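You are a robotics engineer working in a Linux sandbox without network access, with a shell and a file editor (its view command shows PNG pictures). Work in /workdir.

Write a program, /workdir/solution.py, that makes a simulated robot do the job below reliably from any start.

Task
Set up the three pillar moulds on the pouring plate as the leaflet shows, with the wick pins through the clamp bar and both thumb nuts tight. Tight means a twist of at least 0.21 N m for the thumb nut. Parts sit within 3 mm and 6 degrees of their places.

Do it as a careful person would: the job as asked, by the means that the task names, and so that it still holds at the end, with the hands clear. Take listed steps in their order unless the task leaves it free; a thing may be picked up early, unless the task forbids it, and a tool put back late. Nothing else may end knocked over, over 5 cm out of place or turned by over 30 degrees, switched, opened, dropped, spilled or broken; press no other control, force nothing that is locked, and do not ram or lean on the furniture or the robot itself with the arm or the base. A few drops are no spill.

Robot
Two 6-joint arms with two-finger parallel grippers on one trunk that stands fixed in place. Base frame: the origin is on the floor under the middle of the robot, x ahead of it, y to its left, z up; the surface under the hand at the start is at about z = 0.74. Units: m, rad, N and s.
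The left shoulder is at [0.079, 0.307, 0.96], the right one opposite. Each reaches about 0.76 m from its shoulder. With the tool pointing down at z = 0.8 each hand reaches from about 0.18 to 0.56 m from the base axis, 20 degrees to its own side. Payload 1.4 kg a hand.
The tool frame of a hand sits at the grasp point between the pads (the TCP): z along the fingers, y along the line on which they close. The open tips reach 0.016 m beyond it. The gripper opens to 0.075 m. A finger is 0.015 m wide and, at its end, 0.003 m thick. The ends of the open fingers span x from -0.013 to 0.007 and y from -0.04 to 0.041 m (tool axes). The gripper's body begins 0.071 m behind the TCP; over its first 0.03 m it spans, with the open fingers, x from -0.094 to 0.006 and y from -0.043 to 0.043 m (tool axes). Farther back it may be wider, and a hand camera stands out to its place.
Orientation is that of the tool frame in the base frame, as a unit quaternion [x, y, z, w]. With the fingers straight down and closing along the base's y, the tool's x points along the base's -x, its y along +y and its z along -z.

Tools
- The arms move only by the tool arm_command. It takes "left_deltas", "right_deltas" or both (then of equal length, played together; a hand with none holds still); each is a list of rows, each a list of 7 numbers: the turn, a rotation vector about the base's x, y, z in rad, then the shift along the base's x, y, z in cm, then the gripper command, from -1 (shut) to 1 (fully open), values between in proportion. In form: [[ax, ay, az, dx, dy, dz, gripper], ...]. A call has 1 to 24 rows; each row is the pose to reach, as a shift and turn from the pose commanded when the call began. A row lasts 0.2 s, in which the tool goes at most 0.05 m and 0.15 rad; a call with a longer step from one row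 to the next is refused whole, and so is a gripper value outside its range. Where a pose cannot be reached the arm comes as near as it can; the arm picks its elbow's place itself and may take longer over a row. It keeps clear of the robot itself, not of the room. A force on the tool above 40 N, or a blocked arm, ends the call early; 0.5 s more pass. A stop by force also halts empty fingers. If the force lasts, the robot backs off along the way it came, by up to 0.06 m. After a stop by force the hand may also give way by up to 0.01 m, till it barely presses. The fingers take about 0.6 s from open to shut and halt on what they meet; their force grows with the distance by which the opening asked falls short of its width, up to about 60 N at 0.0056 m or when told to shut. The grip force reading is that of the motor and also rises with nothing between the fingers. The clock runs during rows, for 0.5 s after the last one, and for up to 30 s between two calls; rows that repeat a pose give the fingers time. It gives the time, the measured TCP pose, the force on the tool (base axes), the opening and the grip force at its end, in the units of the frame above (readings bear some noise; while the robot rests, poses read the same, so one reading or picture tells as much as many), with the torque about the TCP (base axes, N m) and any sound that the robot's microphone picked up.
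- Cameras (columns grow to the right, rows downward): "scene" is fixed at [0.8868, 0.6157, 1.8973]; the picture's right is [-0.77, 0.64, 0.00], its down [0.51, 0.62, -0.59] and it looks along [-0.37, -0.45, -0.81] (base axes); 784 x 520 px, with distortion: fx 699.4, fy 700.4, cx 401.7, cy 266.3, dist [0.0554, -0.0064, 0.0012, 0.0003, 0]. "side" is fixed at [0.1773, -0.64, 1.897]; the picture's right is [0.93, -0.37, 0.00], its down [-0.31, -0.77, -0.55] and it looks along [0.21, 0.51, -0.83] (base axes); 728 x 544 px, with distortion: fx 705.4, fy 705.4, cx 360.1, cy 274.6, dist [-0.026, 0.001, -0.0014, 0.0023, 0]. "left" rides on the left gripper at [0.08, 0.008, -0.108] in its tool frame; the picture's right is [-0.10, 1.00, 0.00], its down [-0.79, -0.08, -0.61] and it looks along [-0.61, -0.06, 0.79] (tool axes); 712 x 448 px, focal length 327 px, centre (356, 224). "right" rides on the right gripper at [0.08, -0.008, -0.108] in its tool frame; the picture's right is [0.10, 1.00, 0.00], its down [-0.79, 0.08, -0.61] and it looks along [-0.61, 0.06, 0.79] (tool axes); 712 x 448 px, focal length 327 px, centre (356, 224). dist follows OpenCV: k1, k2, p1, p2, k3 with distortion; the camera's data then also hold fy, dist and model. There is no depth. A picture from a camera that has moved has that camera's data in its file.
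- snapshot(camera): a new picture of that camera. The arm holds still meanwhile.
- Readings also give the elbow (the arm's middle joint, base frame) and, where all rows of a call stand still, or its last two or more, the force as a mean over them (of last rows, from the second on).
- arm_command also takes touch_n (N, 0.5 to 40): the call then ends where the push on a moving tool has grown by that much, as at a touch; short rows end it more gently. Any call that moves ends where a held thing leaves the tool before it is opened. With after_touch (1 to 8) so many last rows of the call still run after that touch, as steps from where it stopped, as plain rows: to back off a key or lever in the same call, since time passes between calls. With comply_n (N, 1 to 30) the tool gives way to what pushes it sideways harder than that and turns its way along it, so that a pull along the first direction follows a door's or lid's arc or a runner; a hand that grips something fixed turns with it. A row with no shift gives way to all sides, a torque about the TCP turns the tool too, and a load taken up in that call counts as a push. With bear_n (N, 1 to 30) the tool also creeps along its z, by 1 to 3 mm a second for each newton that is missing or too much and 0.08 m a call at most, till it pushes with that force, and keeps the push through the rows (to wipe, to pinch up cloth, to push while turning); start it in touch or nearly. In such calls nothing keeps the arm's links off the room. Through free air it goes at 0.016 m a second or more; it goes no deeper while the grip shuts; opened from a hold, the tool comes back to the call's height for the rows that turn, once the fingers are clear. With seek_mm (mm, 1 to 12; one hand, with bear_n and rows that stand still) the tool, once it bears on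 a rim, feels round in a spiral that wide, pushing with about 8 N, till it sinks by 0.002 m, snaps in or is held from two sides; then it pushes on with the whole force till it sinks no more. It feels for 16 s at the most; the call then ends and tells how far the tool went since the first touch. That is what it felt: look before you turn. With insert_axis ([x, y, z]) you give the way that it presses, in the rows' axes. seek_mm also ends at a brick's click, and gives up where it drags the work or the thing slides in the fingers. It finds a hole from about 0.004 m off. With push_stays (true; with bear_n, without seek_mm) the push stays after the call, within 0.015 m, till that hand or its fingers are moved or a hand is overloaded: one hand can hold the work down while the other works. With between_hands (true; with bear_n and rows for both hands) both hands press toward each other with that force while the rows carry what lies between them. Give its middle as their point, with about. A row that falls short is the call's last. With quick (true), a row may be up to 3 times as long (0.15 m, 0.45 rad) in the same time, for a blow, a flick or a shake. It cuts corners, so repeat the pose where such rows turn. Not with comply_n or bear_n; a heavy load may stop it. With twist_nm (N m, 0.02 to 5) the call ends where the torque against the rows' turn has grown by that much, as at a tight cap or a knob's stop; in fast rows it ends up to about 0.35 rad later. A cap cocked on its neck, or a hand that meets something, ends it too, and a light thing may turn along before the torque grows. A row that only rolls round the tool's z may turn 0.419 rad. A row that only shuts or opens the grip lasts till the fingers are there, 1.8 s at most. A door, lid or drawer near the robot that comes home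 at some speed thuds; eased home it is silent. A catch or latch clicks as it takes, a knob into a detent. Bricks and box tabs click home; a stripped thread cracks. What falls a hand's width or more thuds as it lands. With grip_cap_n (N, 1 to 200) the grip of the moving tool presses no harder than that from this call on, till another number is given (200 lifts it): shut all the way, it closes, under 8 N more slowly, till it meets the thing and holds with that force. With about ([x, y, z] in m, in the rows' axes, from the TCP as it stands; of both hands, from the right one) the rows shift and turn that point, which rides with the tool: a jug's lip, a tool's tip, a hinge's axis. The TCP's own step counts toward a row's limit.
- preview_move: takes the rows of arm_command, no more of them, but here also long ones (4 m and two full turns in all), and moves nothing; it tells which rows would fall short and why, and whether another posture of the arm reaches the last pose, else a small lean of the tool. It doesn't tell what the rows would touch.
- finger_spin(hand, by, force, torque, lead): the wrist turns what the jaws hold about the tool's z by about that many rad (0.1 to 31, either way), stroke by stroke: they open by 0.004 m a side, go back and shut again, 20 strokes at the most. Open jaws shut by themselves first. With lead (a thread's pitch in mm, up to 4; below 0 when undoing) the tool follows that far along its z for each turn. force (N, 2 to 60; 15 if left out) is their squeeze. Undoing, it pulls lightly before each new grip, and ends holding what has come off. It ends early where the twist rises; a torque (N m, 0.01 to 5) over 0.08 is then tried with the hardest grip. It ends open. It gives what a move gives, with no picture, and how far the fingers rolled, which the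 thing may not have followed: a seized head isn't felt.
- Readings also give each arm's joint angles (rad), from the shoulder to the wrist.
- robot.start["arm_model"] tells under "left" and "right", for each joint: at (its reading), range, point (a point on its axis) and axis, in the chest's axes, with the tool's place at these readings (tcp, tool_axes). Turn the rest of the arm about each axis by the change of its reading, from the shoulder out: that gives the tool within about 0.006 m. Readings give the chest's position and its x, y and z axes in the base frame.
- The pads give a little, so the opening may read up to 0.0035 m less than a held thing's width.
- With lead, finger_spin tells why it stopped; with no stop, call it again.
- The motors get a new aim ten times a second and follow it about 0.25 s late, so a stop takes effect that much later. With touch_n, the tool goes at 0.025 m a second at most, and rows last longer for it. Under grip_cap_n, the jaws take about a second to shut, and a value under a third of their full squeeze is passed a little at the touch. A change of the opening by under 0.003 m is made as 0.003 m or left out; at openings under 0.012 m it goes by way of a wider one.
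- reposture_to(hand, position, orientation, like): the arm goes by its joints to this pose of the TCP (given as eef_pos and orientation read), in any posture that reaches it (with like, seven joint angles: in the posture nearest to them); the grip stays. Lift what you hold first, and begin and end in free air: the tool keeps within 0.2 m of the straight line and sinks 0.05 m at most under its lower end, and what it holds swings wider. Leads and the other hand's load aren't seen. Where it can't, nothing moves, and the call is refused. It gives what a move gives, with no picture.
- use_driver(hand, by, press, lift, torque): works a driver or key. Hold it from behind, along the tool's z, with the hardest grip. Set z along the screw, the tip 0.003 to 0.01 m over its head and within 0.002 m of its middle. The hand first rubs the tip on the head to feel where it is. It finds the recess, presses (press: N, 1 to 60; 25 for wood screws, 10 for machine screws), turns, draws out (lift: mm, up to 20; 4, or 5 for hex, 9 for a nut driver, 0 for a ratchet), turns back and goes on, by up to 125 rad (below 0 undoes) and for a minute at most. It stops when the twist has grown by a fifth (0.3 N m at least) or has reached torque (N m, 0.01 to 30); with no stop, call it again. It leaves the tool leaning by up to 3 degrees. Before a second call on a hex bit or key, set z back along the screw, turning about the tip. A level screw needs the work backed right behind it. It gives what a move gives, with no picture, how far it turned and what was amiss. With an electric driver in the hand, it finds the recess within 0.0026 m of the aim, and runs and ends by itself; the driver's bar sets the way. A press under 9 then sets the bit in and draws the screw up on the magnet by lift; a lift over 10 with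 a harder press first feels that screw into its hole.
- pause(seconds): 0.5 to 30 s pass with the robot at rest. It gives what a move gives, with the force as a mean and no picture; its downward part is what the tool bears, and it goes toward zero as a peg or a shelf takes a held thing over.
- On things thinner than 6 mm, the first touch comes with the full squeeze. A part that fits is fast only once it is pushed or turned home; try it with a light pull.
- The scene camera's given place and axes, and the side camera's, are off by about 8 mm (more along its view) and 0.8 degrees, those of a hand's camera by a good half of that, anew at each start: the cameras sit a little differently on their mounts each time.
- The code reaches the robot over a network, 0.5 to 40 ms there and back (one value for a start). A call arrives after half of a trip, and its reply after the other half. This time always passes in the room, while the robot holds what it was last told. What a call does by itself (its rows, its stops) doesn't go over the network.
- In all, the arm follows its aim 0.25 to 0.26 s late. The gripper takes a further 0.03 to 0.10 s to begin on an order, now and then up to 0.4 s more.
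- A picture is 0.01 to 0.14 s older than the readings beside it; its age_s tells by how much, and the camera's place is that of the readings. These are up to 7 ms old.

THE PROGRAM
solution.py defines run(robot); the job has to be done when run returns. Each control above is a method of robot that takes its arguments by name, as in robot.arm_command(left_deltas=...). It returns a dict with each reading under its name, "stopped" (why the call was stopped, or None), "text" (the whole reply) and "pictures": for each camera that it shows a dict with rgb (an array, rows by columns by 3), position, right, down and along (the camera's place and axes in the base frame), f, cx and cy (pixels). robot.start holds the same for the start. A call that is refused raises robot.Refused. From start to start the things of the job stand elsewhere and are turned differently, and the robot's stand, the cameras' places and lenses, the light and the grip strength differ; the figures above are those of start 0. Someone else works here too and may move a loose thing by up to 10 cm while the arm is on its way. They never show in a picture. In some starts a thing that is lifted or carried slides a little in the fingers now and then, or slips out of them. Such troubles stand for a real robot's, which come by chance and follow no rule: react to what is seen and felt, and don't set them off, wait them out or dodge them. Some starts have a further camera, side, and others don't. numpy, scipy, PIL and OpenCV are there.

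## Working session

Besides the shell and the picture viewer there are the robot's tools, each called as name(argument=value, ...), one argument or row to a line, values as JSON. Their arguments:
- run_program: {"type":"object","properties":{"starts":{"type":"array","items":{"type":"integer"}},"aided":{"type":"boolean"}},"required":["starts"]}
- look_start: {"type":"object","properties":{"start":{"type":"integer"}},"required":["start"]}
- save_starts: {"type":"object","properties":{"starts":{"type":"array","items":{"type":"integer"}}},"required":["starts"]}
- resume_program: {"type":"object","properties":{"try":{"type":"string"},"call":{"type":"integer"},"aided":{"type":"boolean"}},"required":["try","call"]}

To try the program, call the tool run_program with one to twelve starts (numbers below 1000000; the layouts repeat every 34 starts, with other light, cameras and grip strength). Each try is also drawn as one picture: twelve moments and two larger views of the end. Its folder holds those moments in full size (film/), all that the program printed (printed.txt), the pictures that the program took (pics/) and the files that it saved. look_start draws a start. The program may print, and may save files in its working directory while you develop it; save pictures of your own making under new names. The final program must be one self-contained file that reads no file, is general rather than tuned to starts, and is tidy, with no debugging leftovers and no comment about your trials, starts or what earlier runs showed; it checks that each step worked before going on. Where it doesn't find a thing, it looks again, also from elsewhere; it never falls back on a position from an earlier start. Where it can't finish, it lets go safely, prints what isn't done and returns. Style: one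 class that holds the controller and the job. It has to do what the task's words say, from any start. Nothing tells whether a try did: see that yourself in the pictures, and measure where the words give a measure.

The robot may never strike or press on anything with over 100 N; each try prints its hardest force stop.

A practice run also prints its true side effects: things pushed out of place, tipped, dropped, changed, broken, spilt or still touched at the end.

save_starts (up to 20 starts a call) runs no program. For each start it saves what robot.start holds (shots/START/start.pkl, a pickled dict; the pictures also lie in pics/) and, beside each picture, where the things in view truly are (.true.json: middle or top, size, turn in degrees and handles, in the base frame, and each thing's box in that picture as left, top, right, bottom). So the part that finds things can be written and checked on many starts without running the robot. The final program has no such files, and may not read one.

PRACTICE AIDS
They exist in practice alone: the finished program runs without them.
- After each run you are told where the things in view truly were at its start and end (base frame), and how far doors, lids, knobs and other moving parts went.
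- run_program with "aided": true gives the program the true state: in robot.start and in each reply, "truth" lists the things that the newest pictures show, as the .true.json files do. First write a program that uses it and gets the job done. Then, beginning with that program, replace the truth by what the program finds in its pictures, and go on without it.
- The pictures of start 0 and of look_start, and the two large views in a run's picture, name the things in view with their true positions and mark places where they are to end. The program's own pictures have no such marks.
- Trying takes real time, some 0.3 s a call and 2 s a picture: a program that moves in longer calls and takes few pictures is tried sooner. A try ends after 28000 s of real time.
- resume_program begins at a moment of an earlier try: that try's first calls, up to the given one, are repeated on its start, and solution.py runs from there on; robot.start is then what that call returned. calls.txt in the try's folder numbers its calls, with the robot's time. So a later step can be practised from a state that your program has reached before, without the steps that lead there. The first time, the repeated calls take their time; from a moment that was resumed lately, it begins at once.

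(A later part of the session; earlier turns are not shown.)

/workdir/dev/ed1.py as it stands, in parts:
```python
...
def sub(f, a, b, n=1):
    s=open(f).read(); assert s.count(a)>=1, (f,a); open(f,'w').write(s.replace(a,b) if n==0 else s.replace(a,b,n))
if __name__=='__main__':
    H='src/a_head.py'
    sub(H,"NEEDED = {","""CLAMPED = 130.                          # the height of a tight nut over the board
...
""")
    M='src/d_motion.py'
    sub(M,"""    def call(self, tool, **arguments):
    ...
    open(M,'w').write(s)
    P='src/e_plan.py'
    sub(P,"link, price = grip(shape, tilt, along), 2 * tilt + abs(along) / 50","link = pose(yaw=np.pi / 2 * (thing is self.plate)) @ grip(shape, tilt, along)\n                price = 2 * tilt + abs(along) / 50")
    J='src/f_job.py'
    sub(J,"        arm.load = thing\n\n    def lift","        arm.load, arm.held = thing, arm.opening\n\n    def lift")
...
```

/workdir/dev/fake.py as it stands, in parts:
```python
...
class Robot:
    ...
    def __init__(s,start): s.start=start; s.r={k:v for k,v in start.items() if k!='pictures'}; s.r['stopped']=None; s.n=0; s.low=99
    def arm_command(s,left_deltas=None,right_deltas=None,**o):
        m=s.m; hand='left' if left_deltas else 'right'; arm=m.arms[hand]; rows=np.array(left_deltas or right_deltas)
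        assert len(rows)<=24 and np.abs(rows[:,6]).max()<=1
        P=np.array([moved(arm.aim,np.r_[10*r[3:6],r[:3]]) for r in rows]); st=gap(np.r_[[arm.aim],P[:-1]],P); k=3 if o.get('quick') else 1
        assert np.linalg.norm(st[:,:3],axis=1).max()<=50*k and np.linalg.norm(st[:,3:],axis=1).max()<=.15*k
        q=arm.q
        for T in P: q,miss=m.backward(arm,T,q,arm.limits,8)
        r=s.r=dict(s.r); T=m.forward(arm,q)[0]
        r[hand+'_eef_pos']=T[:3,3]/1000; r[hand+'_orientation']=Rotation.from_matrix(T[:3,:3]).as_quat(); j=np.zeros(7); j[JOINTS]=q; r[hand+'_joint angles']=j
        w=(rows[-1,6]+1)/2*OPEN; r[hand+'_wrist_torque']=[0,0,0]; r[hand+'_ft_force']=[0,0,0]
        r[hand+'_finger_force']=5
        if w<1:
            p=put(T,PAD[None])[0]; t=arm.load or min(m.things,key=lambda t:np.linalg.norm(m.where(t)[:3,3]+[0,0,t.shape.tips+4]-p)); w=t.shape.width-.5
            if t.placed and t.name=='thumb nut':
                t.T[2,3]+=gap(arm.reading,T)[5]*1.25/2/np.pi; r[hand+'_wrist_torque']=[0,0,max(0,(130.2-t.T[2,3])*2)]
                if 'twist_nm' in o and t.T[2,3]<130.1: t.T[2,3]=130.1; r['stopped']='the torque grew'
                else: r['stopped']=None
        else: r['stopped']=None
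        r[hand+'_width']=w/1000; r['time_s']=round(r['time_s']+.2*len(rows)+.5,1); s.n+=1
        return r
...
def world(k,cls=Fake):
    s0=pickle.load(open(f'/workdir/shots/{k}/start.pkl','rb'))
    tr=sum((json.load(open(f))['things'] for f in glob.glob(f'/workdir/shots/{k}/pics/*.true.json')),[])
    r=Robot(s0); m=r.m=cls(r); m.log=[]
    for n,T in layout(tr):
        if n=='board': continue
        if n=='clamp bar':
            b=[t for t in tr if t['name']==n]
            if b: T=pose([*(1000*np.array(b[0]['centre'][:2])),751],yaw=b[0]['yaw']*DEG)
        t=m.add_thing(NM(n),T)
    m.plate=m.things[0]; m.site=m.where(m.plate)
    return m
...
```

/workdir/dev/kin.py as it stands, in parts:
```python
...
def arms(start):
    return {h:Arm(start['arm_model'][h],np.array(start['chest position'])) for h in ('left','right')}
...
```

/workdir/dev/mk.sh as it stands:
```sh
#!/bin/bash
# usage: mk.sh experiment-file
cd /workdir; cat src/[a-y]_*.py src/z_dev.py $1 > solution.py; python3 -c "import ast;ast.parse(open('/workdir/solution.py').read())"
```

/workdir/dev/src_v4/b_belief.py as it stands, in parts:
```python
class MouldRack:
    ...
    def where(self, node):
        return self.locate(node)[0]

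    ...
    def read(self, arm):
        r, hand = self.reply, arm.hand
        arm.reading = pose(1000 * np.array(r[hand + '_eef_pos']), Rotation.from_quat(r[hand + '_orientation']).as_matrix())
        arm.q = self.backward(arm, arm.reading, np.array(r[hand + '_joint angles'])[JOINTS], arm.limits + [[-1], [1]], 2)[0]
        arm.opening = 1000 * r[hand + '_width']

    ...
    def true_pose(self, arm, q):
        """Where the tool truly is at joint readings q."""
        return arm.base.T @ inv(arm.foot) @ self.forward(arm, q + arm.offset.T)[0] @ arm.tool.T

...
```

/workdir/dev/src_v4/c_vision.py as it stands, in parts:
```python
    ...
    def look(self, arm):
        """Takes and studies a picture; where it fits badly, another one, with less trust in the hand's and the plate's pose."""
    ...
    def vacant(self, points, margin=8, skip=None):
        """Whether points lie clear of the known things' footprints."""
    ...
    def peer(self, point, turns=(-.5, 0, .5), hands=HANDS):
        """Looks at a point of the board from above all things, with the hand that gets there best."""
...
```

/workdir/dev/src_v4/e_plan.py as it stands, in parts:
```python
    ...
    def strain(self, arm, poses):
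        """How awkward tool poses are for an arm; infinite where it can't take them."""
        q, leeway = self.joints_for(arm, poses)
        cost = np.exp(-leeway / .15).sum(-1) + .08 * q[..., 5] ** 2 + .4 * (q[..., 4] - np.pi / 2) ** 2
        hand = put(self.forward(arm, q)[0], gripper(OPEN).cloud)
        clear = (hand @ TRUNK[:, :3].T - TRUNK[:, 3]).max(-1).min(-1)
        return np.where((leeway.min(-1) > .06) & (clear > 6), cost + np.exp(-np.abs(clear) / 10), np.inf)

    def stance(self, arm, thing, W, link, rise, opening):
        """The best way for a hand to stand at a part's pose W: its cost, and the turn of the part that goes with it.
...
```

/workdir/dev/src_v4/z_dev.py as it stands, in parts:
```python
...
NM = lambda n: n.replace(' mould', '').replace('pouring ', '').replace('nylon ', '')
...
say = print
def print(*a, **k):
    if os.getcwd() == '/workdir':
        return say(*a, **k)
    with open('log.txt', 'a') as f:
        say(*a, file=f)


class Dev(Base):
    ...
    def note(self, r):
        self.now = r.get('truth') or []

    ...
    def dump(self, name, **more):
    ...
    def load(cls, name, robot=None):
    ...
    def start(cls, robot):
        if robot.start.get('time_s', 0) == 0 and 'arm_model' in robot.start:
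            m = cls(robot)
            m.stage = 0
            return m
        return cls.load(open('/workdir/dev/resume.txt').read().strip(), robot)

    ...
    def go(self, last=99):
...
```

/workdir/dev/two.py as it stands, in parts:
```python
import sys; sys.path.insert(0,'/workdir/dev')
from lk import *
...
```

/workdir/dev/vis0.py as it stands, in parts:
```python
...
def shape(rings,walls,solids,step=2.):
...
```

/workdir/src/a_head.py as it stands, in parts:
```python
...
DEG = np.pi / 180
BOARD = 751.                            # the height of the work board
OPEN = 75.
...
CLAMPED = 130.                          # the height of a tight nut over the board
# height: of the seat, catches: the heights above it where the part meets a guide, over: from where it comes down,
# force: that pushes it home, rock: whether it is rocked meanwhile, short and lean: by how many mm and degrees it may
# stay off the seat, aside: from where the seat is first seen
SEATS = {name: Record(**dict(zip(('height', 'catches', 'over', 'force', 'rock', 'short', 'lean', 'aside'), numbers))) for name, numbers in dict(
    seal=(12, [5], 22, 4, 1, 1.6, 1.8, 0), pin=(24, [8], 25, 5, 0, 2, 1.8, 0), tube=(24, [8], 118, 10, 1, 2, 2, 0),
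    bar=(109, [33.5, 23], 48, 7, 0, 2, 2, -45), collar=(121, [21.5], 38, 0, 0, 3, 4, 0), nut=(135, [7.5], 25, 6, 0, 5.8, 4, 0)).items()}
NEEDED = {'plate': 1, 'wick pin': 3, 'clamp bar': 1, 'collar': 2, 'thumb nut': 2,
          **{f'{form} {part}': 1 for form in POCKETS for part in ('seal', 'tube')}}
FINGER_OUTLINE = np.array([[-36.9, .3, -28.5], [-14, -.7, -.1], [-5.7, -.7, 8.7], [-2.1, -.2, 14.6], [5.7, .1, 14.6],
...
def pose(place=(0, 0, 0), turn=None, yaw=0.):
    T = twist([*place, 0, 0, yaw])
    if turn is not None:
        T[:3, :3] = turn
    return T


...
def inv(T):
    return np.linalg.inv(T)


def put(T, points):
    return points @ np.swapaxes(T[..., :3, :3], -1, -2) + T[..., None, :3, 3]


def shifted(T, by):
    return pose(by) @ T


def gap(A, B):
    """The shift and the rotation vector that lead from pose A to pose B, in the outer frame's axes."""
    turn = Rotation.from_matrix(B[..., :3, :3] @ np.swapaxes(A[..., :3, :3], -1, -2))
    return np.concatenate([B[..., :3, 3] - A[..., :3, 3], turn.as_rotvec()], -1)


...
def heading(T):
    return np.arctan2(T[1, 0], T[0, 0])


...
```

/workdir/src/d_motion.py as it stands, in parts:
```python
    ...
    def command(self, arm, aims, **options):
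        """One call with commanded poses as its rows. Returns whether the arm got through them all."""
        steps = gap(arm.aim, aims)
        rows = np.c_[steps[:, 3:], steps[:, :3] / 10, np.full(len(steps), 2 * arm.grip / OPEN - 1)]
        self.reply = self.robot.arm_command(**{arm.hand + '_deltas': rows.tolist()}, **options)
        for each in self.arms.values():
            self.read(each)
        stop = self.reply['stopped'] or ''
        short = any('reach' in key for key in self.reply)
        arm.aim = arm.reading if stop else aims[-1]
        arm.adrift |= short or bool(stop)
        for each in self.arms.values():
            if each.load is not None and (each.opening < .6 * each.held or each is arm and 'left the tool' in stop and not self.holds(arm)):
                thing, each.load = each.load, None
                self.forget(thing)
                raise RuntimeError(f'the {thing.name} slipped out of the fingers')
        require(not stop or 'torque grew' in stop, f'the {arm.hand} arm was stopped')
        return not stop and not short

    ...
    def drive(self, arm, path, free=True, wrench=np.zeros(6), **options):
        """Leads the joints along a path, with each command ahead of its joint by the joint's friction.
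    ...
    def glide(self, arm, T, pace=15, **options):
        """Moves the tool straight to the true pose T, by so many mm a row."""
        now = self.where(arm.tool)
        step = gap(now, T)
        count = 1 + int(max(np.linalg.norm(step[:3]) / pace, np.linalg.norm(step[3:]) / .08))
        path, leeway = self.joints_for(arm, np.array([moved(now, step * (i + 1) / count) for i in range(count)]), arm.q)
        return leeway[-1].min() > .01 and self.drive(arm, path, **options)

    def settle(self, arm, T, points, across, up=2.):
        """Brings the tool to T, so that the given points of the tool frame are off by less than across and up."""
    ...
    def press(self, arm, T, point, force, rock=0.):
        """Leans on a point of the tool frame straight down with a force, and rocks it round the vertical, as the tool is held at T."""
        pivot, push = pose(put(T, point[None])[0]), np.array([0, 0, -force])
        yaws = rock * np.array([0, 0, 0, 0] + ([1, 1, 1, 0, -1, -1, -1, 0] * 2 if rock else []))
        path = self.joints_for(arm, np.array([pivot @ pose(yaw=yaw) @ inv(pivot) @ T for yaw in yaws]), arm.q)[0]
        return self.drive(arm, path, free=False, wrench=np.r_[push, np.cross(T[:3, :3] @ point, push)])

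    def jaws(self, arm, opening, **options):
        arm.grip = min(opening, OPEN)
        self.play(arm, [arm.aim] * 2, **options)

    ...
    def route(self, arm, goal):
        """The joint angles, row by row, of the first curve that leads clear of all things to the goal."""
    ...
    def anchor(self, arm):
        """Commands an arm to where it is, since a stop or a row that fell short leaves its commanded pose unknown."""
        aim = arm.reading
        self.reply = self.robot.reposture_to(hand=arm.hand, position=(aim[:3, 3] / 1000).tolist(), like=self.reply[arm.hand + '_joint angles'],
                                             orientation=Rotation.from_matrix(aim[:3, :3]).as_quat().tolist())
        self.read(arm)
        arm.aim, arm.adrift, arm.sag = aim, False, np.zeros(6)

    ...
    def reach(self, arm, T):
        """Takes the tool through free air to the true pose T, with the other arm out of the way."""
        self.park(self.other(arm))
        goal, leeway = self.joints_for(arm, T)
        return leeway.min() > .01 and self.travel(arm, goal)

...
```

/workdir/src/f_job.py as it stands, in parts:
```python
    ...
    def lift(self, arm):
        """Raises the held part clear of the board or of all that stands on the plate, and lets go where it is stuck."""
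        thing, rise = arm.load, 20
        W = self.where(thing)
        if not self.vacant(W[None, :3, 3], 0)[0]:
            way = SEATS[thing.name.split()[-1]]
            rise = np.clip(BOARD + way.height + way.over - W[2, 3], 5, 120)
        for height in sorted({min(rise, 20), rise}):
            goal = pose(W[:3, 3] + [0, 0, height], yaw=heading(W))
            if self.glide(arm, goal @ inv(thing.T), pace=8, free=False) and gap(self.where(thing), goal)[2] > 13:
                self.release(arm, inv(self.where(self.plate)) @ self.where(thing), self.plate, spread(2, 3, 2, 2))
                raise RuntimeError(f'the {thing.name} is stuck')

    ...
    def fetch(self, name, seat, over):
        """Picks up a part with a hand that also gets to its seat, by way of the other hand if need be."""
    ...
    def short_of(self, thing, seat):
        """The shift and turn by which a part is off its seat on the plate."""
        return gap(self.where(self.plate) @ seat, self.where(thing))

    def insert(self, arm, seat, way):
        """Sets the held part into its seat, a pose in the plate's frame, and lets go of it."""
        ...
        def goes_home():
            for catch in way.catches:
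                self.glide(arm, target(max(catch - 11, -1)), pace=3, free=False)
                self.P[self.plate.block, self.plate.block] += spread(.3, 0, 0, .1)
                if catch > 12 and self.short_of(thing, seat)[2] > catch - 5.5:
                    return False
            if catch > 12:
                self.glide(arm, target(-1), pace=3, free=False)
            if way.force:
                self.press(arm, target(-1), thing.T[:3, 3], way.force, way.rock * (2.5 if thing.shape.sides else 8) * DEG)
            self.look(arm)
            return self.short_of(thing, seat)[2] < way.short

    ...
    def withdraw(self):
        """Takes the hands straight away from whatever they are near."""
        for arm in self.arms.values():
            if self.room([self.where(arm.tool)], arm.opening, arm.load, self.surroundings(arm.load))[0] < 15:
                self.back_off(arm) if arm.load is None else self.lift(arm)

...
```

```bash
cd /workdir; grep -B8 -A8 "is blocked" runs/044_start2/log.txt | cut -c1-190; grep -B8 -A8 "taken anew" runs/044_start15/log.txt | cut -c1-190; grep -h "settle" runs/044_*/log.txt | sed 's/.*sag \[\([^]]*\)\].*/\1/' | awk '{m=0; for(i=1;i<=NF;i++){v=$i<0?-$i:$i; if(v>m)m=v}; h[int(m/5)*5]++} END{for(k in h) print k, h[k]}' | sort -n; grep -h "settle" runs/044_*/log.txt | awk '{h[$2" "$3]++} END{for(k in h) print k, h[k]}' | sort -k2 -n
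```

```text
  ANCHOR 381
  look 386 left t=567.4 [-0.   0.7  0.1] [ 0.1 -0.   0.1] ppl1.08 stu1.06 cco0.99 cba0.94 0.2 
  finds [('thumb nut', 0.67, [522.0, -31.0]), ('thumb nut', 0.67, [522.0, -31.0])] 66
 grasp thumb nut 1.6 left 30
  look 388 left t=571.0 [0.3 0.5 0.3] [-0.1  0.1 -0.1] ppl0.97 cco0.87 cba1.08 tnu1.00 0.2 
  look 390 left t=572.8 [-0.8 -0.3 -0.3] [-0.  -0.  -0.1] ppl0.99 tnu1.01 0.2 
  settle True 5 [[-0.7, -0.4, -0.2]] sag [  1. -17.  33. -17.   6.   6.] fr [2. 6. 4. 7. 3. 2.]
  jaws 28.8 35.8
 TROUBLE 397 579.7 RuntimeError('the way to the plate is blocked')
  look 400 left t=589.8 [-1.  -1.  -0.1] [ 0.   0.1 -0.1] cco1.02 cba1.03 tnu1.05 0.2  slid [-0.7  0.   0.1] [ 0.  -0.2 -0. ]
  look 402 left t=590.9 [0.2 0.5 0. ] [ 0.1 -0.  -0.1] cco1.00 cba1.05 tnu1.02 0.2  slid [-0.1 -0.   0.2] [-0.  -0.1  0. ]
  settle True 6 [[-0.9, -0.2, -0.2], [-0.9, -0.2, -0.2]] sag [  1. -24.  25. -22.  -1.   9.] fr [2. 6. 3. 5. 3. 2.]
  look 411 left t=598.6 [0.8 0.2 0.1] [-0.  0. -0.] cco0.42 cba0.77 tnu1.02 0.1  slid [ 0.  -0.   0.1] [-0. -0.  0.]
    off [ 1.4  1.4 -0.3] [0.  0.2 0.1] [[-2.3, 1.6, 7.5]]
    off [ 1.4  1.4 -0.3] [0.  0.2 0.1] [[-2.3, 1.6, 7.5]]
  look 415 left t=602.8 [-0.5 -0.4 -0.1] [-0.   0.1 -0.1] cco0.97 cba1.00 tnu1.03 0.2 
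   cmp thumb nut [502.4  56.  895.2] [-7.6  6.  -0.8] -43.9 -112.0 tilt 0 rel [130.   -1.4 145. ]
STEP 11 clamp bar on
 grasp clamp bar 2.7 left 0
  look 249 left t=392.5 [ 0.4 -1.2  0.1] [-0.  0.  0.] ppl1.04 cba1.08 stu1.04 rtu1.02 wpi0.61 0.2 
  look 251 left t=394.3 [ 0.5 -1.3  0.1] [ 0.   0.1 -0.1] ppl0.96 cba1.08 rtu1.06 0.2 
  jaws 21.0 56.5
  look 257 left t=400.3 [ 0.9 -0.4  0. ] [0.2 0.1 0.2] ppl0.98 cba1.09 stu1.04 0.2  slid [-0.7  0.  -0.3] [0. 0. 0.]
  look 263 left t=408.0 [ 0.2 -0.5 -0.1] [-0.  -0.1  0.1] ppl1.05 cba1.08 stu1.02 rtu1.04 0.4 
   cmp clamp bar [389.7 208.1 757. ] [ 2.7 -6.9  0. ] -96.0 -96.0 tilt 0 rel [  -8.7 -114.5    6. ]
 TROUBLE 263 408.0 RuntimeError('the clamp bar has to be taken anew')
 grasp clamp bar 2.7 left 0
  look 265 left t=410.2 [ 0.3  0.3 -0.1] [-0.   0.1  0. ] ppl1.05 cba1.08 stu1.02 rtu1.02 0.2 
  look 267 left t=411.9 [ 0.9 -1.2  0.5] [ 0.3  0.1 -0.1] ppl0.99 cba1.06 stu1.02 0.2 
  jaws 21.1 57.0
  look 273 left t=425.8 [-0.1 -0.1 -0.3] [-0.1 -0.   0. ] ppl1.10 cba1.09 htu1.00 rtu1.04 rse0.76 wpi0.89 wpi0.89 0.2  slid [ 0.4  0.1 -0.1] [0.  0.2 0.1]
  look 275 left t=428.8 [ 0.6  0.6 -0.4] [ 0.1 -0.2  0.1] ppl1.06 cba1.09 rtu1.01 0.2  slid [ 0.1  0.  -0.2] [0.  0.1 0. ]
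  settle True 6 [[-0.2, 0.2, -0.7], [-0.6, 0.2, -0.9]] sag [  2.   3. -13.   5.  -3.   1.] fr [2. 7. 4. 4. 5. 3.]
    off [ 0.3 -0.4 23. ] [-0.1 -0.2 -0. ] [[1.8, 0.2, 0.1]]
0 35
5 53
10 12
15 1
20 2
25 2
30 3
40 1
True 4 39
True 5 23
True 6 18
True 7 12
True 8 10
True 9 4
True 10 2
True 12 1
```

```bash
cd /workdir; cat > solution.py <<'EOF'
import numpy as np
def run(robot):
    def cycle(tag):
        r = robot.arm_command(left_deltas=[[0,0,0,2,2,3,1],[0,0,0,4,4,6,1],[0,0,0,4,4,6,1],[0,0,0,2,2,3,1],[0,0,0,0,0,0,1],[0,0,0,0,0,0,1]])
        print(tag, r['left_eef_pos'], r['left_orientation'], r['stopped'])
        return r
    cycle('a'); r = cycle('a')
    for i in range(2):
        r = robot.reposture_to(hand='right', position=r['right_eef_pos'], orientation=r['right_orientation'], like=r['right_joint angles'])
        r = cycle('reposture')
    for i in range(2):
        r = robot.arm_command(right_deltas=[[0,0,0,0,0,(1-2*i)*k,1] for k in (1,2,3,4)], touch_n=.5)
        print(r['stopped'])
        r = cycle('stop')
    for i in range(2):
        r = robot.arm_command(right_deltas=[[0,0,(1-2*i)*.1*k,0,0,0,1] for k in (1,2,3,4)], twist_nm=.02)
        print(r['stopped'])
        r = cycle('twist')
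EOF
```

```text
(no output)
```

run_program(
  starts=[2],
  aided=true,
)

```text
start 2: the program ran to its end; ended at 13 s after 14 calls; force stops 0; side effects: none; picture: runs/045_start2/film.png
truly, at the start (base frame, m): pouring plate middle [0.509, 0.18, 0.822], turned -89.0 degrees; hexagon seal middle [0.447, 0.409, 0.761], turned -89.0 degrees; wick pin middle [0.546, 0.5, 0.805], turned -89.0 degrees; hexagon mould tube middle [0.352, -0.052, 0.793], turned -89.0 degrees; round seal middle [0.347, 0.408, 0.761], turned -89.0 degrees; wick pin middle [0.446, 0.499, 0.805], turned -89.0 degrees; round mould tube middle [0.552, -0.05, 0.793], turned -89.0 degrees; square seal middle [0.547, 0.41, 0.761], turned -89.0 degrees; wick pin middle [0.346, 0.498, 0.805], turned -89.0 degrees; square mould tube middle [0.452, -0.051, 0.793], turned -89.0 degrees; clamp bar middle [0.371, 0.216, 0.757], turned 84.0 degrees; nylon collar middle [0.353, -0.142, 0.755], turned -89.0 degrees; nylon collar middle [0.418, -0.141, 0.755], turned -89.0 degrees; thumb nut middle [0.488, -0.14, 0.758], turned -89.0 degrees; thumb nut middle [0.558, -0.14, 0.758], turned -89.0 degrees; pillar mould work board middle [0.449, 0.179, 0.745], turned -89.0 degrees
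truly, at the end (base frame, m): pouring plate middle [0.509, 0.18, 0.822], turned -89.0 degrees; hexagon seal middle [0.447, 0.409, 0.761], turned -89.0 degrees; wick pin middle [0.546, 0.5, 0.805], turned -89.0 degrees; hexagon mould tube middle [0.352, -0.052, 0.793], turned -89.0 degrees; round seal middle [0.347, 0.408, 0.761], turned -89.0 degrees; wick pin middle [0.446, 0.499, 0.805], turned -89.0 degrees; round mould tube middle [0.552, -0.05, 0.793], turned -89.0 degrees; square seal middle [0.547, 0.41, 0.761], turned -89.0 degrees; wick pin middle [0.346, 0.498, 0.805], turned -89.0 degrees; square mould tube middle [0.452, -0.051, 0.793], turned -89.0 degrees; clamp bar middle [0.371, 0.216, 0.757], turned 84.0 degrees; nylon collar middle [0.353, -0.142, 0.755], turned -89.0 degrees; nylon collar middle [0.418, -0.141, 0.755], turned -89.0 degrees; thumb nut middle [0.488, -0.14, 0.758], turned -89.0 degrees; thumb nut middle [0.558, -0.14, 0.758], turned -89.0 degrees; lavender pane middle [0.603, 0.67, 0.807], turned -90.0 degrees
a [0.2979, 0.5036, 1.0243] [-0.001, 1.0, 0.004, 0.008] None
a [0.3003, 0.5052, 1.0255] [-0.001, 1.0, 0.007, 0.012] None
reposture [0.3005, 0.5055, 1.0256] [-0.001, 1.0, 0.008, 0.012] None
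reposture [0.3022, 0.5068, 1.0268] [-0.001, 1.0, 0.01, 0.015] None
stopped in row 1 (right hand): the force on the tool changed by as much as was asked; the commanded pose now lies on the row's line, as far along as the tool got
stop [0.3074, 0.5092, 1.0295] [0.0, 1.0, 0.015, 0.023] None
stopped in row 1 (right hand): the force on the tool changed by as much as was asked; the commanded pose now lies on the row's line, as far along as the tool got
stop [0.312, 0.5131, 1.0325] [-0.001, 0.999, 0.019, 0.03] None
None
twist [0.3124, 0.5136, 1.0326] [-0.001, 0.999, 0.02, 0.031] None
None
twist [0.314, 0.5151, 1.0337] [-0.002, 0.999, 0.022, 0.033] None
```

```bash
cd /workdir; python3 - <<'EOF'
import sys; sys.path.insert(0,'/workdir/dev')
from ed1 import sub
H='src/a_head.py'; M='src/d_motion.py'; J='src/f_job.py'; P='src/e_plan.py'
sub(M,"""        for each in self.arms.values():
            self.read(each)
        stop = self.reply['stopped'] or ''
        short = any('reach' in key for key in self.reply)
        arm.aim = arm.reading if stop else aims[-1]
        arm.adrift |= short or bool(stop)
""","""        stop = self.reply['stopped'] or ''
        short = any('reach' in key for key in self.reply)
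        arm.aim, arm.adrift = aims[-1], arm.adrift or short
        for each in self.arms.values():
            self.read(each)
            if stop:
                each.aim, each.adrift = each.reading, True
""")
sub(H,"pin=(24, [8], 25, 5, 0, 2, 1.8, 0)","pin=(24, [8], 25, 5, 0, 2, 6, 0)")
sub(P,"(leeway.min(-1) > .06)","(leeway.min(-1) > (.06 if arm.load is None else .03))")
EOF
cat > dev/x13.py <<'EOF'


def run(robot):
    m = Dev.start(robot)
    way, seat = SEATS['bar'], pose([0, 0, 109])
    arm = m.fetch('clamp bar', seat, way.over)
    thing = arm.load
    seat = seat @ m.stance(arm, thing, m.where(m.plate) @ seat, inv(thing.T), way.over, thing.shape.width + 6)[1]
    sg = seat[0, 0]
    def target(h, o=(0, 0, 0)):
        return m.where(m.plate) @ seat @ pose([sg * o[0], sg * o[1], h], yaw=o[2] * DEG) @ inv(thing.T)
    m.reach(arm, shifted(target(48), m.site[:3, 1] * -45))
    for o in [(0, 0, 0), (0, 1.5, 0), (0, -1.5, 0), (0, 3, 0), (0, -3, 0), (1.5, 0, 0), (-1.5, 0, 0), (0, 0, .7), (0, 0, -.7)]:
        res = []
        for rock in (0, 1.2):
            m.glide(arm, shifted(target(48), m.site[:3, 1] * -45)); m.look(arm)
            m.glide(arm, target(38.5, o), pace=5); m.look(arm)
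            m.settle(arm, target(36, o), put(thing.T, thing.shape.feet), .6)
            if rock:
                m.press(arm, target(33.5, o), thing.T[:3, 3], 1.5, rock * DEG)
            m.glide(arm, target(25, o), pace=3, free=False)
            L = thing.T
            m.look(arm)
            off = m.short_of(thing, seat)
            ends = put(inv(m.where(m.plate) @ seat) @ m.where(thing), np.array([[-130 * sg, 0, 0], [130 * sg, 0, 0]]))
            res.append(f"{'IN ' if ends[:, 2].max() < 31 else 'out'} z {ends[:, 2].round()} y {(sg * ends[:, 1]).round(1)} x {off[:3] @ m.site[:3, 0]:.1f}")
            m.glide(arm, shifted(m.where(arm.tool), [0, 0, 20]), pace=5, free=False)
            m.glide(arm, target(48), pace=5)
        say(o, ' | '.join(res))
EOF
dev/mk.sh dev/x13.py; echo /workdir/runs/044_start10/ck_273.pkl > dev/resume.txt
```

```text
(no output)
```

resume_program(
  try="044_start10",
  call=273,
  aided=true,
)

```text
start 10: the program ran to its end; ended at 688 s after 235 calls; force stops 0; side effects: mr bar is still touched; picture: runs/046_start10/film.png
truly, at the start (base frame, m): pouring plate middle [0.557, 0.148, 0.822], turned -93.0 degrees; hexagon seal middle [0.508, 0.38, 0.761], turned -93.0 degrees; wick pin middle [0.612, 0.466, 0.805], turned -93.0 degrees; hexagon mould tube middle [0.386, -0.074, 0.793], turned -93.0 degrees; round seal middle [0.408, 0.385, 0.761], turned -93.0 degrees; wick pin middle [0.512, 0.47, 0.805], turned -93.0 degrees; round mould tube middle [0.586, -0.084, 0.793], turned -93.0 degrees; square seal middle [0.608, 0.376, 0.761], turned -93.0 degrees; wick pin middle [0.412, 0.475, 0.805], turned -93.0 degrees; square mould tube middle [0.486, -0.079, 0.793], turned -93.0 degrees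; clamp bar middle [0.407, 0.155, 0.757], turned -93.0 degrees; nylon collar middle [0.382, -0.164, 0.755], turned -93.0 degrees; nylon collar middle [0.446, -0.167, 0.755], turned -93.0 degrees; thumb nut middle [0.516, -0.171, 0.758], turned -93.0 degrees; thumb nut middle [0.586, -0.174, 0.758], turned -93.0 degrees; pillar mould work board middle [0.497, 0.151, 0.745], turned -93.0 degrees
truly, at the end (base frame, m): pouring plate middle [0.501, 0.15, 0.822], turned -92.0 degrees; hexagon seal middle [0.503, 0.227, 0.773], turned -92.0 degrees; wick pin middle [0.501, 0.15, 0.829], turned -127.0 degrees; hexagon mould tube middle [0.503, 0.227, 0.817], turned -32.0 degrees; round seal middle [0.501, 0.149, 0.773], turned 151.0 degrees; wick pin middle [0.503, 0.227, 0.829], turned -160.0 degrees; round mould tube middle [0.5, 0.149, 0.817], turned -74.0 degrees; square seal middle [0.499, 0.071, 0.773], turned -92.0 degrees; wick pin middle [0.498, 0.072, 0.829], turned -160.0 degrees; square mould tube middle [0.499, 0.071, 0.817], turned -92.0 degrees; clamp bar middle [0.501, 0.146, 0.914], turned -92.0 degrees; nylon collar middle [0.381, -0.164, 0.755], turned -93.0 degrees; nylon collar middle [0.446, -0.167, 0.755], turned -93.0 degrees; thumb nut middle [0.516, -0.171, 0.758], turned -93.0 degrees; thumb nut middle [0.586, -0.174, 0.758], turned -93.0 degrees; pillar mould work board middle [0.497, 0.151, 0.745], turned -93.0 degrees
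(0, 0, 0) out z [34. 29.] y [1.5 1.2] x -0.0 | IN  z [26. 26.] y [0.  0.3] x -1.4
(0, 1.5, 0) out z [34. 23.] y [2.  1.8] x -0.8 | IN  z [26. 25.] y [ 0.4 -0.1] x -0.6
(0, -1.5, 0) out z [33. 34.] y [-1.1 -0.6] x 0.0 | IN  z [23. 30.] y [ 0.1 -0. ] x -0.5
(0, 3, 0) out z [34. 35.] y [3.9 4.2] x 0.2 | IN  z [28. 22.] y [-0.2  0.2] x -1.8
(0, -3, 0) out z [33. 35.] y [-2.1 -2.5] x 0.2 | IN  z [23. 29.] y [-0.6 -0.3] x -0.8
(1.5, 0, 0) out z [34. 35.] y [0.1 0.2] x 1.9 | IN  z [23. 23.] y [-0.3 -0.1] x -0.7
(-1.5, 0, 0) IN  z [26. 26.] y [-0.1 -0.1] x -1.6 | IN  z [24. 25.] y [ 0.2 -0.1] x -1.4
(0, 0, 0.7) out z [28. 35.] y [-0.2  3.3] x -0.2 | IN  z [26. 25.] y [-1.9  1.1] x -0.0
(0, 0, -0.7) out z [34. 35.] y [ 1.7 -1.3] x 0.1 | IN  z [28. 24.] y [ 0.6 -0.2] x -1.4
```

```bash
cd /workdir; python3 - <<'EOF'
import sys; sys.path.insert(0,'/workdir/dev')
from ed1 import sub
H='src/a_head.py'; M='src/d_motion.py'; J='src/f_job.py'; P='src/e_plan.py'
s=open(H).read(); i=s.index("# height: of the seat"); j=s.index("NEEDED = {")
s=s[:i]+'''# height: of the seat, catches: the heights above it where the part meets a guide, over: from where it comes down,
# aside: from where the seat is first seen, feel: by how many degrees it is rocked to find its guides,
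# force: that pushes it home, rock: whether it is rocked meanwhile, short and lean: by how many mm and degrees it may stay off
SEATS = {name: Record(**dict(zip(('height', 'catches', 'over', 'aside', 'feel', 'force', 'rock', 'short', 'lean'), numbers)))
         for name, numbers in dict(seal=(12, [5], 22, 0, 0, 4, 1, 1.6, 1.8), pin=(24, [8], 25, 0, 0, 5, 0, 2, 6),
                                   tube=(24, [8], 118, 0, 0, 10, 1, 2, 2), bar=(109, [33.5, 23], 48, -45, 1.2, 7, 0, 2, 2),
                                   collar=(121, [21.5], 38, 0, 0, 0, 0, 3, 4), nut=(135, [7.5], 25, 0, 0, 6, 0, 5.8, 4)).items()}
'''+s[j:]
open(H,'w').write(s)
sub(J,"""            for catch in way.catches:
                self.glide(arm, target(max(catch - 11, -1)), pace=3, free=False)
""","""            for catch in way.catches:
                if way.feel:
                    self.press(arm, target(catch), thing.T[:3, 3], 1.5, way.feel * DEG)
                self.glide(arm, target(max(catch - 11, -1)), pace=3, free=False)
""")
sub(J,"""        W = self.where(thing)
        if not self.vacant(W[None, :3, 3], 0)[0]:""","""        W, T = self.where(thing), self.where(arm.tool)
        if not self.vacant(W[None, :3, 3], 0)[0]:""")
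sub(J,"""            goal = pose(W[:3, 3] + [0, 0, height], yaw=heading(W))
            if self.glide(arm, goal @ inv(thing.T), pace=8, free=False) and gap(self.where(thing), goal)[2] > 13:
""","""            goal = shifted(T, [0, 0, height])
            if self.glide(arm, goal, pace=8, free=False) and gap(self.where(arm.tool), goal)[2] > 13:
""")
EOF
cat > dev/x14.py <<'EOF'


class Abort(Exception):
    pass


class Drop(Dev):
    """Drops chosen parts on the way to their seats."""
    quota, stop_at_bad, low = {}, True, .3

    def insert(self, arm, seat, way):
        kind = arm.load.name.split()[-1]
        self.armed = self.left.get(kind, 0) > 0 and self.each.get((self.stage, kind), 0) < self.per_step
        return super().insert(arm, seat, way)

    def travel(self, arm, goal):
        if not (arm.load is not None and getattr(self, 'armed', 0)):
            return super().travel(arm, goal)
        self.armed, thing = False, arm.load
        kind = thing.name.split()[-1]
        self.left[kind] -= 1
        self.each[self.stage, kind] = self.each.get((self.stage, kind), 0) + 1
        if arm.adrift:
            self.anchor(arm)
        path = self.route(arm, goal)
        f = self.rng.uniform(self.low, 1)
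        k = max(1, int(f * len(path)))
        at = put(inv(self.where(self.plate)), (self.true_pose(arm, path[k - 1]) @ thing.T)[None, :3, 3])[0]
        if k > 5:
            self.drive(arm, path[:k - 4])
            path, k = path[k - 4:], 4
        robot, wide = self.robot, 2 * min(OPEN, arm.held + 9) / OPEN - 1

        class Opener:
            Refused = robot.Refused
            def arm_command(_, **a):
                for row in a[arm.hand + '_deltas'][k:]:
                    row[6] = wide
                return robot.arm_command(**a)
        self.robot = Opener()
        try:
            self.drive(arm, np.vstack([path[:k + 2], path[:k + 2][-1:]]))
        finally:
            self.robot = robot
        self.calls += 1
        self.note(robot.snapshot(camera='scene'))
        known = [put(self.where(t), t.shape.middle)[0] for t in self.things if t is not thing and t.name == thing.name]
        c = [x for x in self.now if NM(x['name']) == thing.name and all(np.linalg.norm(1000 * np.array(x['centre']) - p) > 22 for p in known)]
        pl = [p for p in self.now if NM(p['name']) == 'plate']
        P = pose([*(1000 * np.array(pl[0]['centre'][:2])), BOARD], yaw=heading(self.where(self.plate))) if pl else self.where(self.plate)
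        rel = put(inv(P), 1000 * np.array([c[0]['centre']]))[0] if c else None
        bad = not c or c[0].get('tilt', 0) > 3 or abs(rel[2] - thing.shape.middle[2]) > 2
        line = f"DROP {self.calls} {thing.name} f={f:.2f} at {at.round()} -> {rel.round() if c else None} tilt {c and c[0].get('tilt')} {'BAD' if bad else ''}"
        print(line)
        say(line)
        try:
            self.jaws(arm, 0)
        finally:
            if bad and self.stop_at_bad:
                self.lost = []
                self.withdraw()
                point = put(self.where(self.plate), (rel if c else at)[None] * [1, 1, 0])[0]
                for turns in ((0,), (-1,), (1,)):
                    self.peer(point, turns)
                raise Abort


def drops(robot, quota, per_step=2, last=99, stop_at_bad=True, low=.3):
    m = Drop.start(robot)
    m.left, m.each, m.per_step, m.stop_at_bad, m.low = dict(quota), {}, per_step, stop_at_bad, low
    m.rng = np.random.default_rng(int(abs(m.reply['left_eef_pos'][0]) * 1e5))
    try:
        m.go(last)
    except Abort:
        pass
EOF
cat dev/x14.py > dev/x15.py; cat >> dev/x15.py <<'EOF'


def run(robot):
    k = int(os.getcwd().split('start')[-1]) if 'start' in os.getcwd() else 0
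    quota, last = [({'seal': 3, 'pin': 6}, 7), ({'pin': 6}, 7), ({'tube': 6}, 10), ({'tube': 6}, 10), ({'collar': 4, 'nut': 4}, 15), ({'bar': 2, 'collar': 4, 'nut': 4}, 15)][k % 6]
    say(os.getcwd()[-20:], quota)
    drops(robot, quota, 2, last)
EOF
dev/mk.sh dev/x15.py; grep -n "cwd\|getcwd" src/z_dev.py; cat runs/044_start7/printed.txt | head -3; (timeout 550 python3 dev/fake.py 0 6 & timeout 550 python3 dev/fake.py 3 10; wait) 2>&1 | tail
```

```text
11:    if os.getcwd() == '/workdir':
  File "<string>", line 1420, in attempt
  File "/workdir/dev/fake.py", line 43, in logged
    try: return step()
                ~~~~^^
  File "<string>", line 1380, in tighten
  File "<string>", line 1299, in screw
  File "<string>", line 1019, in reach
  File "<string>", line 1011, in travel
  File "<string>", line 1003, in anchor
AttributeError: 'Robot' object has no attribute 'reposture_to'
```

```bash
cd /workdir; python3 - <<'EOF'
import sys; sys.path.insert(0,'/workdir/dev')
from ed1 import sub
sub('dev/fake.py',"    def arm_command(s,","    def reposture_to(s,**k): s.r=dict(s.r,stopped=None); return s.r\n    def arm_command(s,")
import pickle,json
json.dump([list(map(float,pickle.load(open(f'shots/{k}/start.pkl','rb'))['left_eef_pos'])) for k in range(34)],open('dev/eef.json','w'))
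open('dev/x14.py','a').write('''

def layout_of(robot):
    import json
    return int(np.linalg.norm(np.array(json.load(open('/workdir/dev/eef.json'))) - robot.start['left_eef_pos'], axis=1).argmin())
''')
EOF
cat dev/x14.py > dev/x15.py; cat >> dev/x15.py <<'EOF'


def run(robot):
    k = layout_of(robot)
    quota, last = [({'seal': 3, 'pin': 6}, 7), ({'pin': 6}, 7), ({'tube': 6}, 10), ({'tube': 6}, 10), ({'collar': 4, 'nut': 4}, 15), ({'bar': 2, 'collar': 4, 'nut': 4}, 15)][k % 6]
    say(k, quota)
    drops(robot, quota, 2, last)
EOF
dev/mk.sh dev/x15.py; (timeout 550 python3 dev/fake.py 0 6 & timeout 550 python3 dev/fake.py 3 10; wait) 2>&1 | tail
```

```text
3 [417. 254.] pull 0 calls 319 t 638.9 cpu 28 hsL0 rsL0 ssL0 wpL10 wpL0 wpL0 htL0 rtL10 stL0 cbL0 ccL0 ccL0 tnL10 tnL20 ~L0/150 ~L0/150 ~L0/150 ~L0/150 ~L0/150
0 [514.  45.] pull 0 calls 333 t 677.1 cpu 29 hsL50 rsL20 ssL30 wpL10 wpL20 wpL30 htL40 rtR40 stR30 cbL30 ccL50 ccR20 tnR50 tnR20 ~L10/150 ~R30/120 ~L10/150 ~R30/120 ~L10/150
10 [557. 148.] pull 64 calls 336 t 683.8 cpu 33 ppL30 hsL0 rsL0 ssL20 wpL10 wpL10 wpL30 htL10 rtR50 stL30 cbL0 ccL30 ccL30 tnL50 tnR30 ~L10/150 ~L30/120 ~L10/150 ~L30/120 ~L10/150
6 [551. 145.] pull 60 calls 343 t 681.5 cpu 35 cbL0 ppL30 hsL0 rsL0 ssL20 wpL10 wpL10 wpL30 htL10 rtL50 stL30 cbL0 ccL30 ccL30 tnL50 tnR30 ~L10/150 ~L30/120 ~L10/150 ~L30/120 ~L10/150
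```

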